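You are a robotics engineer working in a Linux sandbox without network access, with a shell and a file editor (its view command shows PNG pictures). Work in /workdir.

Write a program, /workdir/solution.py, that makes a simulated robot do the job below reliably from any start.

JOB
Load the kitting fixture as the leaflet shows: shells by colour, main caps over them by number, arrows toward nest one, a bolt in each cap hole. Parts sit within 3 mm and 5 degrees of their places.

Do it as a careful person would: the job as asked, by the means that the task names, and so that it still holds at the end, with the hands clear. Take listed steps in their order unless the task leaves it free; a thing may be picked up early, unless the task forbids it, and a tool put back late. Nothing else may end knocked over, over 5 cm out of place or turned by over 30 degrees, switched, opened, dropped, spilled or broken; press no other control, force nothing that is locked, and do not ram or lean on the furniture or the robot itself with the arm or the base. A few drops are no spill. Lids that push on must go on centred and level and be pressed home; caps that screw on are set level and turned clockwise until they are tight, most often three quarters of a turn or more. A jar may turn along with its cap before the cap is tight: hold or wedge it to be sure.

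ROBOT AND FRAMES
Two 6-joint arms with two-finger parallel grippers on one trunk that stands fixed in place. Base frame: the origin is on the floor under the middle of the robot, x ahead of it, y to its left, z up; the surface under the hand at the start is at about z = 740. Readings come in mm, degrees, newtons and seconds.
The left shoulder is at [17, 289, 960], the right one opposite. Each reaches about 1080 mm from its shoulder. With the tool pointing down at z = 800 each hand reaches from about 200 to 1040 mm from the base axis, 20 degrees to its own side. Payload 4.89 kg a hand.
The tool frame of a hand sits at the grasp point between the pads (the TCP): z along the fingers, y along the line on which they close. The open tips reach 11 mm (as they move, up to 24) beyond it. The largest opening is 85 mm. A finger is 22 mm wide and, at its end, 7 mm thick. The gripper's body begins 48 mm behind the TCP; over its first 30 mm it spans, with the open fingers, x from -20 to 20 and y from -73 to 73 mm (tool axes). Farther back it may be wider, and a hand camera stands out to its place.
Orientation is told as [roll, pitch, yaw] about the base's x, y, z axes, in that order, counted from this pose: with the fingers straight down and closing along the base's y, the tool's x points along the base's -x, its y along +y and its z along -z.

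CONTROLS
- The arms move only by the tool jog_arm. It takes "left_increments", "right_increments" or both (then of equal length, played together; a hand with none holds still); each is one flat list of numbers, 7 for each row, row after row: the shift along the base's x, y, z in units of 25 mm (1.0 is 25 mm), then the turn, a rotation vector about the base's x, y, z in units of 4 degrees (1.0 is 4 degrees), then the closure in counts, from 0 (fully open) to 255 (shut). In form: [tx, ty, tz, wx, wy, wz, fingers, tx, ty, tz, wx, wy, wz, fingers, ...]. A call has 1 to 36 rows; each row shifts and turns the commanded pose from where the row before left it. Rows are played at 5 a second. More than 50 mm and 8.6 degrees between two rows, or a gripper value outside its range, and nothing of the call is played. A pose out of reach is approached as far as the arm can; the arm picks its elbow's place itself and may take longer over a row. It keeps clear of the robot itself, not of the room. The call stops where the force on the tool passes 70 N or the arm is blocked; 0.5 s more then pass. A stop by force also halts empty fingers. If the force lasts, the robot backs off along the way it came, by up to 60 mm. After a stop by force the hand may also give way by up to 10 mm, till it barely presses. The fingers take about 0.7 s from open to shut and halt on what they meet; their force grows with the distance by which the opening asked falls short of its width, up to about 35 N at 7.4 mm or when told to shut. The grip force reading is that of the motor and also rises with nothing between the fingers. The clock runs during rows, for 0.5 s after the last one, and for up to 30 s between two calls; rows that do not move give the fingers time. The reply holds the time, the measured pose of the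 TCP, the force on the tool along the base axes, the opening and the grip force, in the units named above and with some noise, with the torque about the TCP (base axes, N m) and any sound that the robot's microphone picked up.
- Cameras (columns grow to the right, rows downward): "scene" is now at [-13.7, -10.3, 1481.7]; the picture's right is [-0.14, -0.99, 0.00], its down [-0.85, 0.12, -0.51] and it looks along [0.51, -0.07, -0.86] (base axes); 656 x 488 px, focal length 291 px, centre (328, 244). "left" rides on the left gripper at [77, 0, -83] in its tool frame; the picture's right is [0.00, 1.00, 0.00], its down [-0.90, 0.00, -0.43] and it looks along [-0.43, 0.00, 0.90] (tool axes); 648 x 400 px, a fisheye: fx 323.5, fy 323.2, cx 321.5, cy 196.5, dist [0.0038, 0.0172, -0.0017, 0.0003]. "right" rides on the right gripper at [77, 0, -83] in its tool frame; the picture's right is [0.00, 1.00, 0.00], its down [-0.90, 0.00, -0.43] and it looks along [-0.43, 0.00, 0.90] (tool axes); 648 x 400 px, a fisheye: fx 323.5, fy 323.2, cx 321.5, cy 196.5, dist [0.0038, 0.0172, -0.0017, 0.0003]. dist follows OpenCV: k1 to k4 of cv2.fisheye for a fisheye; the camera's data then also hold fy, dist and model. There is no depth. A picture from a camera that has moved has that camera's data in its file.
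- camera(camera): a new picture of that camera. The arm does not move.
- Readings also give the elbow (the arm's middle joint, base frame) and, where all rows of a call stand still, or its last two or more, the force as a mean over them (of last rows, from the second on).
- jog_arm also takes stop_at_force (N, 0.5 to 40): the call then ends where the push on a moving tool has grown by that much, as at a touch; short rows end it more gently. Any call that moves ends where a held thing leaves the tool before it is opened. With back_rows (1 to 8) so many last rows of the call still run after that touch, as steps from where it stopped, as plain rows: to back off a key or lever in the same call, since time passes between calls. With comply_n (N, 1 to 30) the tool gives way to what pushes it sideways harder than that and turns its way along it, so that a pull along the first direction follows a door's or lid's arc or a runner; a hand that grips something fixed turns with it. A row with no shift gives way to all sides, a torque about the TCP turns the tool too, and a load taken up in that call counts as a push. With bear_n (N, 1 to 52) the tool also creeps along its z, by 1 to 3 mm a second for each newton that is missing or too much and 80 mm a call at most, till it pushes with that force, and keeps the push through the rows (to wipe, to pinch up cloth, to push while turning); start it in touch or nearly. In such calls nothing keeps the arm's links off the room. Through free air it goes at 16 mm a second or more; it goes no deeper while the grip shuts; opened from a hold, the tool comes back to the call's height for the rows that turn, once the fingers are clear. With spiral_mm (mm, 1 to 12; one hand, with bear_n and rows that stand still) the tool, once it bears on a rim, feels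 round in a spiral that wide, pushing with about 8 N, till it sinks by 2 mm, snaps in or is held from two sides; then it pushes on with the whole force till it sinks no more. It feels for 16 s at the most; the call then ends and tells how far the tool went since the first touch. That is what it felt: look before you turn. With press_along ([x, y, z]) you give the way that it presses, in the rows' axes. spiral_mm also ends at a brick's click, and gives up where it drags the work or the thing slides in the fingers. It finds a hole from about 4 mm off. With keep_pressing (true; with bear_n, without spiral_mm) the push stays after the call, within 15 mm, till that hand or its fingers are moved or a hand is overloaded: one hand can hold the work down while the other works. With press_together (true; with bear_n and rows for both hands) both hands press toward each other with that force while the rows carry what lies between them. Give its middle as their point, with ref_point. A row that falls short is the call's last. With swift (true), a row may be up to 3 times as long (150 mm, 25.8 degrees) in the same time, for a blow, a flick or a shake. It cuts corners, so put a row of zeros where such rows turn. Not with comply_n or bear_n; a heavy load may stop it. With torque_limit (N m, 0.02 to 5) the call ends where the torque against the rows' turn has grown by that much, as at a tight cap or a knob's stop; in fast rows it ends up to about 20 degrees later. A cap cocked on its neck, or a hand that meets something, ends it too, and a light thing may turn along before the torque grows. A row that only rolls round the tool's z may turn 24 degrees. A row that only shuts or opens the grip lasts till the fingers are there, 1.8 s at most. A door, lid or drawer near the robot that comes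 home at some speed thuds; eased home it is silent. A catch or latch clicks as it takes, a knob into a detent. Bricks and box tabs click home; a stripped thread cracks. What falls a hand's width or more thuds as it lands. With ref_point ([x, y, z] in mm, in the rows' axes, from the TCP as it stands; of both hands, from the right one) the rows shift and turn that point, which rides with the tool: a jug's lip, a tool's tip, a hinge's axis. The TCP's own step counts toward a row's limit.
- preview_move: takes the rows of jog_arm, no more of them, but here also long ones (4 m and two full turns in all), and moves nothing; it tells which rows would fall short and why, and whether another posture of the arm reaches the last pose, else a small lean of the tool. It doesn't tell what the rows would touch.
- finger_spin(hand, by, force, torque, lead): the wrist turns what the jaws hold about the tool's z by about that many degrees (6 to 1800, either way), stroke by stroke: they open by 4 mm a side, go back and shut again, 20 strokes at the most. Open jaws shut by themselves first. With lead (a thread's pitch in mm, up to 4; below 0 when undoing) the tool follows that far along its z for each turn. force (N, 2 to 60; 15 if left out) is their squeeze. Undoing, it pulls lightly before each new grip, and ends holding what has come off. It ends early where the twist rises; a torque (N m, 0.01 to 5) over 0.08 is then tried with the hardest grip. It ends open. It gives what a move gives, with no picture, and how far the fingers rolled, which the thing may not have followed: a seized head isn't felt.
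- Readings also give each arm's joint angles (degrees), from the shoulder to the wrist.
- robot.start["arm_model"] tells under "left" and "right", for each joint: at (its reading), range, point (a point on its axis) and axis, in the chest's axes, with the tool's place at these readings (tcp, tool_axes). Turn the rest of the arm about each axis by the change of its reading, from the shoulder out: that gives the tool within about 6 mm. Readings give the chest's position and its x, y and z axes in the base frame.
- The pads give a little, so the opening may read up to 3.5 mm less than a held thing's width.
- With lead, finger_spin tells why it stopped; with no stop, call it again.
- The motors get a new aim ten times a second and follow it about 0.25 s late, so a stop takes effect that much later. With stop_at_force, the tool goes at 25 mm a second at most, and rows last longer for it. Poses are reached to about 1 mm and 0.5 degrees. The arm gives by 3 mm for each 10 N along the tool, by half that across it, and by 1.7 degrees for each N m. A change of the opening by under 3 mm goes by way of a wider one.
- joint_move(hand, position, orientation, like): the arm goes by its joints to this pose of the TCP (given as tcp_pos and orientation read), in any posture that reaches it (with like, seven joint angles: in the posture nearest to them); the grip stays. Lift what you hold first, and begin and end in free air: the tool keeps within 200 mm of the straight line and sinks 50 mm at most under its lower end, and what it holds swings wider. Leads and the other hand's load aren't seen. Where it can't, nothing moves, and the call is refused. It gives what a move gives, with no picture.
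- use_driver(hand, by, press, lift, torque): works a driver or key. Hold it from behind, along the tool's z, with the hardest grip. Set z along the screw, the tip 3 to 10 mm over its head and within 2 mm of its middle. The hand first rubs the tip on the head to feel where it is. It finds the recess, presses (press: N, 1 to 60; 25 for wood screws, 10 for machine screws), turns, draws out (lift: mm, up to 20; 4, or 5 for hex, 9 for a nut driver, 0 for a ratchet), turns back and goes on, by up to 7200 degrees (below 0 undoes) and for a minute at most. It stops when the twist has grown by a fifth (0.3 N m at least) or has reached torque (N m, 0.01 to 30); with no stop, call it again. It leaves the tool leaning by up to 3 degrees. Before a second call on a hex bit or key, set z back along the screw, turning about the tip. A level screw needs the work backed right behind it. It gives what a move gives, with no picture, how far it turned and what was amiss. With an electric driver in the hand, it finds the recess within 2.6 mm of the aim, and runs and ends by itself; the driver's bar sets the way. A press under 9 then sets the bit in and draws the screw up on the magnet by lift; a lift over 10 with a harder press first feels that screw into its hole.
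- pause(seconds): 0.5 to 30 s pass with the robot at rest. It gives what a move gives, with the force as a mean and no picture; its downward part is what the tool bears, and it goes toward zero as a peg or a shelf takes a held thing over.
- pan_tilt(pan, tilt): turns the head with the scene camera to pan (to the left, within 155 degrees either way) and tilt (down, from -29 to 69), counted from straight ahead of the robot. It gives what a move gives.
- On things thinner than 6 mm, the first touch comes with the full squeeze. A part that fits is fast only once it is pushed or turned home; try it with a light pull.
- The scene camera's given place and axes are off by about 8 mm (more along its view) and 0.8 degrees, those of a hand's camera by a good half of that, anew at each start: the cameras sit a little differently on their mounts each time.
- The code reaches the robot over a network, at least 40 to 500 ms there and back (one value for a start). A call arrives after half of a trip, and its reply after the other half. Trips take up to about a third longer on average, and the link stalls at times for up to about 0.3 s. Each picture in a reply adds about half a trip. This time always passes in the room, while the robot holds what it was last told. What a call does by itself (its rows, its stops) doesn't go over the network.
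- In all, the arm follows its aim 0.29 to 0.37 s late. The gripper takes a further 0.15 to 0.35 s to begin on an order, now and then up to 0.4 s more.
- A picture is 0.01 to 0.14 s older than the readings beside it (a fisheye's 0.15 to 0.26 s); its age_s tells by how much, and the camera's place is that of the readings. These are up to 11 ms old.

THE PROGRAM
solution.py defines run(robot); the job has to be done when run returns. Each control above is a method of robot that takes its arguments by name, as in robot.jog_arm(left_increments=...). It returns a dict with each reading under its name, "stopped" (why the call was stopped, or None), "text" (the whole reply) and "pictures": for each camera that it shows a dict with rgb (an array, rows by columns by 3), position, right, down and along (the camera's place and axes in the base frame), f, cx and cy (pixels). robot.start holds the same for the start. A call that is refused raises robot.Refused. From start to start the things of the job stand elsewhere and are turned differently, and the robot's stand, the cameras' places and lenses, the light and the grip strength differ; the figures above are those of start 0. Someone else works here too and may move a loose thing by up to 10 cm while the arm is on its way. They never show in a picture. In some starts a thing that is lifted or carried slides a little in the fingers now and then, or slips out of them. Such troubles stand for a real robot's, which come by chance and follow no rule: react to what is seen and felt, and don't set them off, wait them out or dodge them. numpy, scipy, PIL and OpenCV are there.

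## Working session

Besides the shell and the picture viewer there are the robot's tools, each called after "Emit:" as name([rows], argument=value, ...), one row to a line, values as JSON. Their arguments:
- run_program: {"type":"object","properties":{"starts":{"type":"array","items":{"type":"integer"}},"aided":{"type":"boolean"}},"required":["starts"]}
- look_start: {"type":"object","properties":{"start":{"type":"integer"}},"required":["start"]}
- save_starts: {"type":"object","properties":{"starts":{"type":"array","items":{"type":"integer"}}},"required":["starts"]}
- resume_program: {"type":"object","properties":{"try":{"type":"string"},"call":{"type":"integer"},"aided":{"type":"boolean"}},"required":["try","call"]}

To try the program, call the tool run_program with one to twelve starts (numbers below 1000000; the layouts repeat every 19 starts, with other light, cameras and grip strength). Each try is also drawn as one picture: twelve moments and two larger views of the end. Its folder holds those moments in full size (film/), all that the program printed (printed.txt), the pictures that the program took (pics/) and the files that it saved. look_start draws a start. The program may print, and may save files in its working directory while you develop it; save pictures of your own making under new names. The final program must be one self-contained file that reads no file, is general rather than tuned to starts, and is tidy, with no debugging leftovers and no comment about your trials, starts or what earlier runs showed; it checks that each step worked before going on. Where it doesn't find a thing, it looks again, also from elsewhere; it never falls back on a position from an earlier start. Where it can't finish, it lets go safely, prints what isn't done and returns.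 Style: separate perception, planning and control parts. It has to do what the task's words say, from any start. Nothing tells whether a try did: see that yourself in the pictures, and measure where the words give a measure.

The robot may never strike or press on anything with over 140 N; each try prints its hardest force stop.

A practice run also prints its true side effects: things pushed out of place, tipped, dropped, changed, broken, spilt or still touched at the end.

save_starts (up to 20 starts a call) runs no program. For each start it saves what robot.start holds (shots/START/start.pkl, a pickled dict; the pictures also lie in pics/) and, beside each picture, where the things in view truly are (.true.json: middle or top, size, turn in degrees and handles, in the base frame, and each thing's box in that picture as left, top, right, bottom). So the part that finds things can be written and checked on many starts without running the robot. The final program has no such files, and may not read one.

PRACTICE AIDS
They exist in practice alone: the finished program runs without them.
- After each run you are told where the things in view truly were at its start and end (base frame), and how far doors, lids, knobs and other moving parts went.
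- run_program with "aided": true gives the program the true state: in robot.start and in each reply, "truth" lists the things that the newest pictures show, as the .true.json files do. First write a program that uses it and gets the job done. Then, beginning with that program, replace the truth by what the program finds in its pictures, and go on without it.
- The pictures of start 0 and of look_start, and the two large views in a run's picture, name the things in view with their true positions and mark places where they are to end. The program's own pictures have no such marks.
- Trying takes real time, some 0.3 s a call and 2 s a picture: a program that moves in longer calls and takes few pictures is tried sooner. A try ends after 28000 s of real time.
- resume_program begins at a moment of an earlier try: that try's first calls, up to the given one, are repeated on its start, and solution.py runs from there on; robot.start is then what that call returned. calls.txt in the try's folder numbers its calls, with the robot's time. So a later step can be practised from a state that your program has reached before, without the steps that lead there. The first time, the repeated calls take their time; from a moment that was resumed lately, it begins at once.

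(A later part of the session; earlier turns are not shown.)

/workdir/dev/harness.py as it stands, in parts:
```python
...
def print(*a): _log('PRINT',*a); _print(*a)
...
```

```bash
cd /workdir; cat > dev/l1.py <<'E'
# merits of recorded find_fallen results, true or not
import re,glob,math
rows=[]
for f in sorted(glob.glob('runs/01[4-7]_start*/log.txt')):
    for l in open(f):
        m=re.search(r'find_fallen (.*?) \[([\d, ]+)\] \[(.*?)\] s([\d.]+) a(-?[\d.]+) e([\d.]+) n(\d+)\s+(TRUE d=\[(.*?)\])?',l)
        if m:
            kind=m[1].split()[-1] if 'cap' not in m[1] else 'cap'
            s,a,e,n=map(float,m.group(4,5,6,7)); d=math.hypot(*map(float,m[9].split())) if m[8] else 99
            rows.append((kind,math.sqrt(n)*(a+2*(e-.4)),d,f[5:-8],m[2][:22],m[3],s,a,e,n))
for k in ('bolt','cap'):
    for r in sorted(r for r in rows if r[0]==k and r[1]<45): print('%s %.0f d%.0f'%r[:3],*r[3:])
E
python dev/l1.py
```

```text
bolt -11 d99 014_start7 227, 228, 229, 230  513.6 -350.9  740.6  -96.7  -35.6  110.3 0.67 0.24 0.18 3265.0
bolt -6 d99 014_start8 141, 142, 143 483.5  79.7 796.2   3.3  97.5  -0.8 0.99 0.13 0.26 1842.0
bolt -6 d99 014_start7 257, 258, 259  577.8  -61.2  807.9  134.7   -5.8 -112.5 0.97 0.06 0.31 2245.0
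bolt -5 d99 014_start8 144, 145, 146  587.7   75.5  802.7 -131.2    0.7  122.8 0.95 0.11 0.31 5002.0
bolt -4 d99 014_start7 161, 162, 163  578.4   29.9  797.9 -110.5  -15.9  120.3 0.97 0.1 0.31 2388.0
bolt -3 d99 014_start8 130, 131, 132 482.5  72.7 809.1  -1.2  99.9   1.4 0.97 0.11 0.31 2471.0
bolt -3 d99 014_start7 199, 200, 201, 202  333.2 -404.8  806.1   90.   100.8   -9.  0.75 0.33 0.21 2536.0
bolt -2 d99 014_start6 132, 133, 134  480.9 -216.   813.9  -24.2   98.8  -13.4 0.99 0.18 0.29 2325.0
bolt -1 d99 014_start8 153, 154, 155 480.9  72.4 808.7  36.3  93.8  33.6 0.97 0.11 0.33 2451.0
bolt 2 d99 014_start4 127, 128, 129  530.4 -164.7  812.   -14.3   99.3   -7.6 0.98 0.13 0.36 2304.0
bolt 3 d99 017_start28 285, 286, 287, 288, 28  574.2 -250.5  796.2  -20.2   94.6  -20.2 0.87 0.05 0.44 553.0
bolt 4 d99 017_start30 158, 159 681.5  97.4 792.7  34.6 112.6 -86.2 0.82 -0.04 0.5 589.0
bolt 4 d99 014_start7 150, 151, 152 480.4 124.  808.1  75.2  75.2  67.  0.96 0.13 0.38 2420.0
bolt 4 d99 015_start22 361, 362, 363, 364, 36  327.2 -307.9  814.5 -130.2   80.7   44.6 0.76 0.13 0.42 685.0
bolt 5 d99 017_start30 179, 180, 181 611.7 119.2 800.7 -28.   96.1 -16.7 0.9 0.04 0.43 2039.0
bolt 5 d99 017_start30 158, 159, 160 682.7 101.3 786.8  45.6 106.5 -78.4 0.93 0.05 0.5 353.0
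bolt 5 d99 017_start28 212, 213, 214, 215, 21  576.2 -154.2  790.1  -18.3   90.5  -13.5 0.95 0.13 0.42 1027.0
bolt 6 d99 016_start23 472, 473, 474 521.   -5.2 767.7   0.   76.3  32.2 0.87 0.01 0.68 114.0
bolt 7 d99 017_start28 232, 233, 238, 239, 24  669.2 -243.   796.9  130.6   -6.5 -118.  0.93 0.08 0.43 2202.0
bolt 8 d99 016_start23 588, 589, 590, 591  492.1 -157.2  839.2  -59.3  118.9   20.5 0.92 0.04 0.52 872.0
bolt 9 d99 016_start23 737, 738, 739, 740  521.9 -161.   800.3  -67.    95.4   40.4 0.97 0.15 0.47 963.0
bolt 10 d99 017_start28 181, 182, 183, 184, 18  575.2 -246.9  791.5   30.8   88.2   25.1 0.95 0.16 0.55 474.0
bolt 10 d99 017_start28 181, 182, 187, 188, 18  638.8 -242.9  814.   162.6   -4.   -71.3 0.96 0.07 0.51 1211.0
bolt 10 d99 016_start23 839, 840, 842, 843, 84  592.8 -109.3  742.    64.9    2.8 -105.  0.96 0.09 0.46 2457.0
bolt 12 d99 017_start28 232, 233, 234, 235, 23  575.5 -246.7  790.5   -2.9   88.6   -7.3 0.95 0.19 0.57 486.0
bolt 12 d99 017_start30 210, 211, 212, 213  657.3   50.4  794.4  109.1    7.1 -118.  0.93 -0.03 0.73 358.0
bolt 13 d18 015_start9 430, 431, 432, 433, 43  687.9  -83.3  763.  -109.9  -22.9  128.1 0.92 0.37 0.39 1467.0
bolt 14 d99 016_start23 982, 983, 984 547.8  60.  796.4   0.8 109.5  14.9 0.95 0.04 0.78 305.0
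bolt 14 d99 017_start28 285, 286, 291, 292, 29  667.6 -218.9  798.5 -154.8  -11.6   60.8 0.9 -0.06 0.63 1248.0
bolt 15 d0 015_start16 665, 666, 667  527.2 -143.7  773.9    0.4   -0.2   -0.  0.93 0.02 0.51 3814.0
bolt 15 d99 016_start23 983, 982, 985, 986, 98  646.7   20.4  779.4 -151.   -25.    83.1 0.9 -0.03 0.64 1096.0
bolt 16 d0 015_start16 430, 431, 432  527.1 -143.9  773.9    0.2    0.    -0.2 0.91 0.0 0.53 3874.0
bolt 17 d1 015_start16 761, 762, 763  527.  -143.7  774.     0.3    0.    -0.1 0.92 0.01 0.53 3845.0
bolt 17 d1 015_start16 626, 627, 628  527.3 -143.3  774.     0.6   -0.2    0.  0.92 0.01 0.53 3859.0
bolt 17 d1 015_start16 699, 700, 701  527.6 -143.7  774.     0.3   -0.3    0.  0.92 0.02 0.53 3811.0
bolt 17 d0 015_start16 570, 571, 572  527.  -143.2  773.9    0.7    0.3    0.1 0.92 0.02 0.53 3815.0
bolt 17 d12 014_start8 169, 170, 171 581.4 210.9 781.5  17.4  11.4 -83.9 0.81 0.18 0.4 9447.0
bolt 18 d18 015_start9 560, 561, 562  630.9 -251.4  762.8   15.1   33.2 -149.1 0.82 0.21 0.39 9074.0
bolt 18 d99 017_start28 199, 200, 201, 202  629.7 -156.7  821.5  -11.8  121.6   32.9 0.95 0.22 0.52 1587.0
bolt 19 d1 015_start16 480, 481, 482  527.1 -143.7  774.     0.3   -0.     0.  0.92 0.02 0.54 3806.0
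bolt 19 d0 015_start16 840, 841, 842  527.1 -143.7  773.9    0.3    0.    -0.  0.91 0.0 0.55 3835.0
bolt 19 d0 015_start16 609, 610, 611  527.4 -143.4  773.9    0.5   -0.2    0.1 0.91 -0.0 0.55 3852.0
bolt 19 d0 015_start16 727, 728, 729  527.  -143.8  774.     0.2   -0.    -0.  0.92 0.01 0.55 3846.0
bolt 21 d99 016_start23 838, 839, 840, 841  515.1 -167.6  768.6  -56.4   28.    92.8 0.99 0.1 0.65 1217.0
bolt 21 d1 015_start16 494, 495, 496  527.3 -144.1  774.3    0.    -0.4    0.1 0.87 -0.01 0.52 8585.0
bolt 23 d1 015_start16 542, 543, 544  527.1 -143.3  773.9    0.5    0.    -0.  0.91 -0.01 0.59 3859.0
bolt 23 d1 015_start16 556, 557, 558  527.4 -144.   774.2    0.    -0.4   -0.  0.87 -0.01 0.53 8474.0
bolt 23 d1 015_start16 702, 703, 704  527.2 -144.2  774.    -0.    -0.4    0.  0.87 -0.01 0.53 8532.0
bolt 23 d1 015_start16 685, 686, 687  527.4 -143.9  774.4    0.2   -0.5    0.2 0.88 0.01 0.52 8569.0
bolt 23 d1 015_start16 730, 731, 732  527.1 -143.8  774.4    0.2   -0.2   -0.  0.87 -0.01 0.53 8582.0
bolt 23 d1 015_start16 629, 630, 631  527.1 -143.9  774.3    0.1   -0.2    0.2 0.86 -0.01 0.53 8657.0
bolt 23 d20 015_start9 550, 551, 552  602.9 -112.6  798.5  -16.9  110.3    0.5 0.98 0.6 0.5 853.0
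bolt 24 d1 015_start16 843, 844, 845  527.1 -143.6  774.2    0.2   -0.2    0.  0.87 -0.0 0.53 8511.0
bolt 24 d1 015_start16 775, 776, 777  527.1 -144.   774.2    0.1   -0.3   -0.  0.88 0.0 0.53 8598.0
bolt 24 d1 015_start16 545, 546, 547  527.5 -143.8  774.2    0.2   -0.5    0.1 0.86 -0.02 0.54 8601.0
bolt 25 d1 015_start16 433, 434, 435  527.3 -143.6  774.3    0.2   -0.4   -0.1 0.88 -0.01 0.54 8503.0
bolt 25 d1 015_start16 573, 574, 575  527.4 -143.7  774.2    0.3   -0.4    0.1 0.86 -0.01 0.54 8520.0
bolt 25 d1 015_start16 854, 855, 856  527.2 -143.5  774.2    0.4   -0.3    0.  0.87 -0.01 0.54 8552.0
bolt 25 d1 015_start16 612, 613, 614  527.6 -143.9  774.2    0.1   -0.6    0.2 0.87 -0.01 0.54 8578.0
bolt 26 d1 015_start16 832, 833, 834  527.2 -143.8  774.1    0.2   -0.3    0.  0.86 -0.0 0.54 8516.0
bolt 26 d1 015_start16 806, 807, 808  527.5 -143.9  774.2    0.2   -0.5    0.1 0.88 0.03 0.61 3423.0
bolt 26 d1 015_start16 514, 515, 516  527.4 -143.8  774.2    0.3   -0.4    0.  0.87 0.03 0.61 3430.0
bolt 27 d1 015_start16 452, 453, 454  527.2 -143.6  774.1    0.3   -0.3    0.1 0.84 -0.05 0.64 3834.0
bolt 27 d1 015_start16 651, 652, 653  527.2 -143.9  774.2    0.2   -0.3    0.  0.86 -0.01 0.55 8450.0
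bolt 27 d1 015_start16 713, 714, 715  527.2 -143.6  774.3    0.3   -0.4    0.  0.87 -0.01 0.55 8474.0
bolt 27 d1 015_start16 764, 765, 766  527.5 -143.8  774.3    0.    -0.4    0.1 0.87 0.01 0.54 8525.0
bolt 27 d1 015_start16 483, 484, 485  527.6 -144.1  774.1    0.    -0.5    0.1 0.86 -0.01 0.55 8551.0
bolt 27 d1 015_start16 441, 442, 443  527.5 -143.9  774.2    0.1   -0.3    0.  0.88 0.02 0.61 3876.0
bolt 28 d1 015_start16 795, 796, 797  527.2 -143.7  774.3    0.3   -0.3    0.  0.88 0.03 0.62 3433.0
bolt 28 d1 015_start16 668, 669, 670  527.1 -143.9  774.2    0.3   -0.2    0.1 0.86 -0.02 0.56 8497.0
bolt 28 d9 015_start9 439, 440, 441  745.5  -10.2  757.   122.6    6.4 -131.2 0.94 0.38 0.52 2042.0
bolt 28 d15 015_start9 436, 437, 438 595.1 -91.4 771.8  -9.3 100.6  -3.4 0.93 0.51 0.33 5925.0
bolt 29 d1 015_start16 598, 599, 600  527.3 -143.9  774.1    0.2   -0.4    0.  0.85 -0.05 0.66 3832.0
bolt 29 d11 015_start9 455, 456, 457, 458, 45  685.4 -101.9  759.2  102.5   -8.7 -137.9 0.93 0.58 0.49 1493.0
bolt 30 d2 016_start21 244, 245, 246  448.9 -105.8  754.8   -0.4    0.1  -91.7 0.89 0.19 0.56 3417.0
bolt 30 d11 015_start9 493, 494, 495, 496, 49  685.4 -101.8  759.    85.5  -33.2 -113.7 0.94 0.6 0.49 1509.0
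bolt 30 d1 015_start16 531, 532, 533  527.4 -143.4  774.1    0.4   -0.3    0.1 0.85 -0.03 0.66 3833.0
bolt 30 d1 015_start16 637, 638, 639  527.6 -143.8  774.3    0.2   -0.6    0.1 0.87 -0.01 0.65 3863.0
bolt 31 d13 014_start8 166, 167, 168 582.3 211.6 779.6  -2.  -27.7 164.2 0.84 0.16 0.55 4531.0
bolt 31 d1 015_start16 587, 588, 589  527.6 -143.5  774.1    0.3   -0.6    0.1 0.87 0.03 0.65 3436.0
bolt 32 d11 015_start9 524, 525, 526, 527, 52  686.4 -102.3  759.7  -76.6  -43.2  100.3 0.95 0.61 0.51 1472.0
bolt 35 d9 015_start9 327, 328, 329 594.3   6.6 760.3  11.6  86.3   9.5 0.98 0.54 0.36 5693.0
bolt 36 d1 014_start8 119, 120, 121 491.8 184.6 774.1  -0.3  -0.1   0.  0.92 0.13 0.63 3731.0
bolt 36 d1 017_start30 216, 217, 218, 219, 22  752.4 -250.9  740.6   -0.5   -0.4   32.9 0.89 0.13 0.88 1116.0
bolt 36 d99 015_start9 564, 565, 566 579.9 -94.2 759.7  -9.6  56.5 -33.4 0.94 0.57 0.46 2792.0
bolt 36 d99 015_start9 448, 449, 450, 451 582.  -94.7 757.2 -15.   38.3 -28.1 0.93 0.49 0.33 10868.0
bolt 37 d9 015_start9 502, 503, 504, 505, 50 568.3 -95.4 756.6  14.2  71.8  23.3 0.95 0.49 0.46 3621.0
bolt 37 d1 015_start16 508, 509, 510  527.1 -235.6  774.3   -0.6   -0.5    0.  0.77 0.03 0.68 3928.0
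bolt 37 d9 015_start9 464, 465, 466, 467, 46 567.8 -95.5 756.2 -24.9  68.2 -31.1 0.95 0.5 0.46 3632.0
bolt 38 d1 015_start16 744, 745, 746  527.2 -143.4  774.2    0.4   -0.2   -0.1 0.85 0.01 0.7 3907.0
bolt 38 d99 014_start6 126, 127, 128  491.9 -285.9  774.1    0.1   -0.3   -0.1 0.93 0.15 0.66 3282.0
bolt 39 d99 014_start4 138, 139, 140  541.  -236.3  774.1   -0.4    0.2    0.  0.93 0.15 0.66 3310.0
bolt 39 d1 015_start16 738, 739, 740  527.4 -235.6  774.3   -0.5   -0.5    0.1 0.78 0.06 0.68 3903.0
bolt 39 d1 015_start16 525, 526, 527  527.7 -235.2  774.1   -0.3   -0.7   -0.1 0.82 0.07 0.68 3814.0
bolt 39 d2 015_start16 581, 582, 583  527.2 -235.7  774.4   -0.6   -0.4   -0.  0.78 0.06 0.68 3989.0
bolt 39 d9 015_start9 533, 534, 535, 536, 53 567.6 -95.4 756.5 -25.2  69.3 -30.9 0.94 0.49 0.48 3638.0
bolt 39 d1 015_start16 716, 717, 718  527.7 -235.4  774.3   -0.5   -0.8   -0.  0.78 0.05 0.69 3902.0
bolt 40 d9 015_start9 243, 244, 245 591.1  -3.7 780.7   3.  103.1   0.4 0.92 0.45 0.59 2274.0
bolt 40 d1 014_start4 106, 107, 108 540.9 134.8 774.2  -0.2   0.3  -0.  0.93 0.15 0.67 3303.0
bolt 40 d1 015_start16 693, 694, 695  527.2 -235.   774.2   -0.2   -0.4   -0.1 0.82 0.07 0.69 3787.0
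bolt 41 d99 015_start9 598, 599, 600 592.1 136.5 774.1   0.1  -0.    0.  0.94 0.18 0.64 3785.0
bolt 41 d1 015_start16 469, 470, 471  527.4 -143.6  774.     0.3   -0.3   -0.1 0.85 0.01 0.72 3903.0
bolt 41 d1 015_start16 755, 756, 757  527.7 -235.3  774.2   -0.3   -0.7   -0.1 0.83 0.08 0.69 3801.0
bolt 41 d1 015_start16 620, 621, 622  527.3 -235.3  774.2   -0.3   -0.5    0.  0.82 0.09 0.69 3818.0
bolt 41 d1 015_start16 676, 677, 678  527.6 -235.7  774.3   -0.6   -0.6    0.1 0.76 0.06 0.7 3943.0
bolt 42 d10 015_start9 321, 322, 323 595.4   5.6 757.7 -26.8  84.5 -30.6 0.98 0.6 0.38 5551.0
bolt 43 d99 014_start4 130, 131, 132  540.6 -143.5  774.5   -0.3    0.3   -0.3 0.9 0.05 0.61 8193.0
bolt 43 d1 014_start8 150, 151, 152 492.5  -0.6 774.2   0.3  -0.3   0.  0.89 0.03 0.62 8270.0
bolt 43 d2 016_start21 245, 246, 247, 248, 24  448.7 -105.9  752.    -0.2    1.2   25.  0.92 0.24 0.49 10372.0
bolt 43 d1 015_start16 338, 339, 340 408.1   9.  759.6 -20.   84.9 -26.5 0.96 0.43 0.68 1909.0
bolt 44 d10 015_start9 303, 304, 305 595.5   4.5 754.6  23.6  82.   25.5 0.98 0.59 0.4 5457.0
bolt 44 d1 016_start25 397, 398, 399 490.9 126.8 755.6  17.   10.5  12.8 0.93 0.25 0.63 3789.0
bolt 44 d1 016_start24 229, 230, 231 629.  134.7 774.1  -0.4   1.3  -0.  0.92 0.18 0.69 3342.0
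bolt 44 d0 015_start16 362, 363, 364 407.8   8.9 759.2  11.   85.6   6.3 0.95 0.4 0.71 1857.0
bolt 44 d1 015_start16 354, 355, 356 407.9   8.6 759.4   3.8  85.7  -1.2 0.96 0.43 0.69 1922.0
bolt 45 d10 015_start9 479, 480, 481 575.4 -94.9 761.6 -25.5  88.1 -19.9 0.98 0.62 0.51 2867.0
cap 33 d11 015_start13 204, 205, 206 385.  191.6 786.4  -1.7 140.6 -71.8 0.93 0.43 0.33 13153.0
cap 36 d10 015_start10 207, 208, 209 554.3 128.6 805.1  -3.9 172.4  49.2 0.88 0.36 0.37 14437.0
cap 38 d12 015_start13 181, 182, 183, 184, 18 379.  187.8 788.8 -12.8 140.2 -62.9 0.91 0.39 0.35 16960.0
cap 39 d12 015_start13 144, 145, 146, 147, 14 377.  189.7 784.   -4.9 130.2 -68.  0.89 0.34 0.41 11733.0
cap 40 d13 015_start13 113, 114, 115, 116, 11 382.5 191.9 789.1 -15.1 144.1 -72.3 0.93 0.39 0.37 14651.0
```

```bash
cd /workdir; grep -h -B1 "slipped out" runs/01[4-7]_start*/log.txt | grep '!call' | sed 's/.*gap/gap/' | sort | uniq -c | sort -k3 -n | tr '\n' ';'; echo; grep -h -B1 "slipped out" runs/01[5-7]_start*/log.txt | grep -v "slipped\|^--" | awk '{print $2}' | sort | uniq -c;  grep -h -B1 "slipped out" runs/015_start*/log.txt | cut -c1-220 | head -30
```

```text
     20 gap 0.0;     10 gap 0.1;      6 gap 0.2;      4 gap 0.3;      1 gap 6.2;      1 gap 6.4;
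     35 !call
    107 DROP
      3 release
      1 transfer
 449.3 DROP yellow shell [   0.6 -184.8   85.3]
 451.8 PRINT yellow shell: it slipped out of the fingers
--
1503.0 DROP cap 4 [-69.7 -78.2 103.1]
1505.5 PRINT cap 4: it slipped out of the fingers
--
1696.8    !call 653 jog_arm stopped in row 19 (left hand): the held thing left the tool; the commanded pose  None [] [536.3, 120.3, 883.6] F [-0.6, 1.0, -0.2] gap 0.0
1703.5 PRINT cap 3: it slipped out of the fingers
--
2365.7 DROP cap 2 [ -1.   92.4 103.6]
2368.2 PRINT cap 2: it slipped out of the fingers
--
2509.3 DROP cap 1 [ -0.7 184.5 104.1]
2511.9 PRINT cap 1: it slipped out of the fingers
--
3353.2 DROP bolt [ 21.5 242.5 131.3]
3355.8 PRINT bolt: it slipped out of the fingers
--
 305.7 DROP green shell [-54.2  25.7  85. ]
 307.9 PRINT green shell: it slipped out of the fingers
--
 419.9 DROP red shell [ -64.6 -148.9   73.9]
 422.0 PRINT red shell: it slipped out of the fingers
--
 553.1 DROP yellow shell [ -69.2 -159.4   77.9]
 555.2 PRINT yellow shell: it slipped out of the fingers
--
1082.0    !call 483 jog_arm stopped in row 23 (left hand): the held thing left the tool; the commanded pose  None [] [487.1, -46.1, 817.6] F [0.8, 0.9, 0.9] gap 0.2
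1087.8 PRINT cap 4: it slipped out of the fingers
--
```

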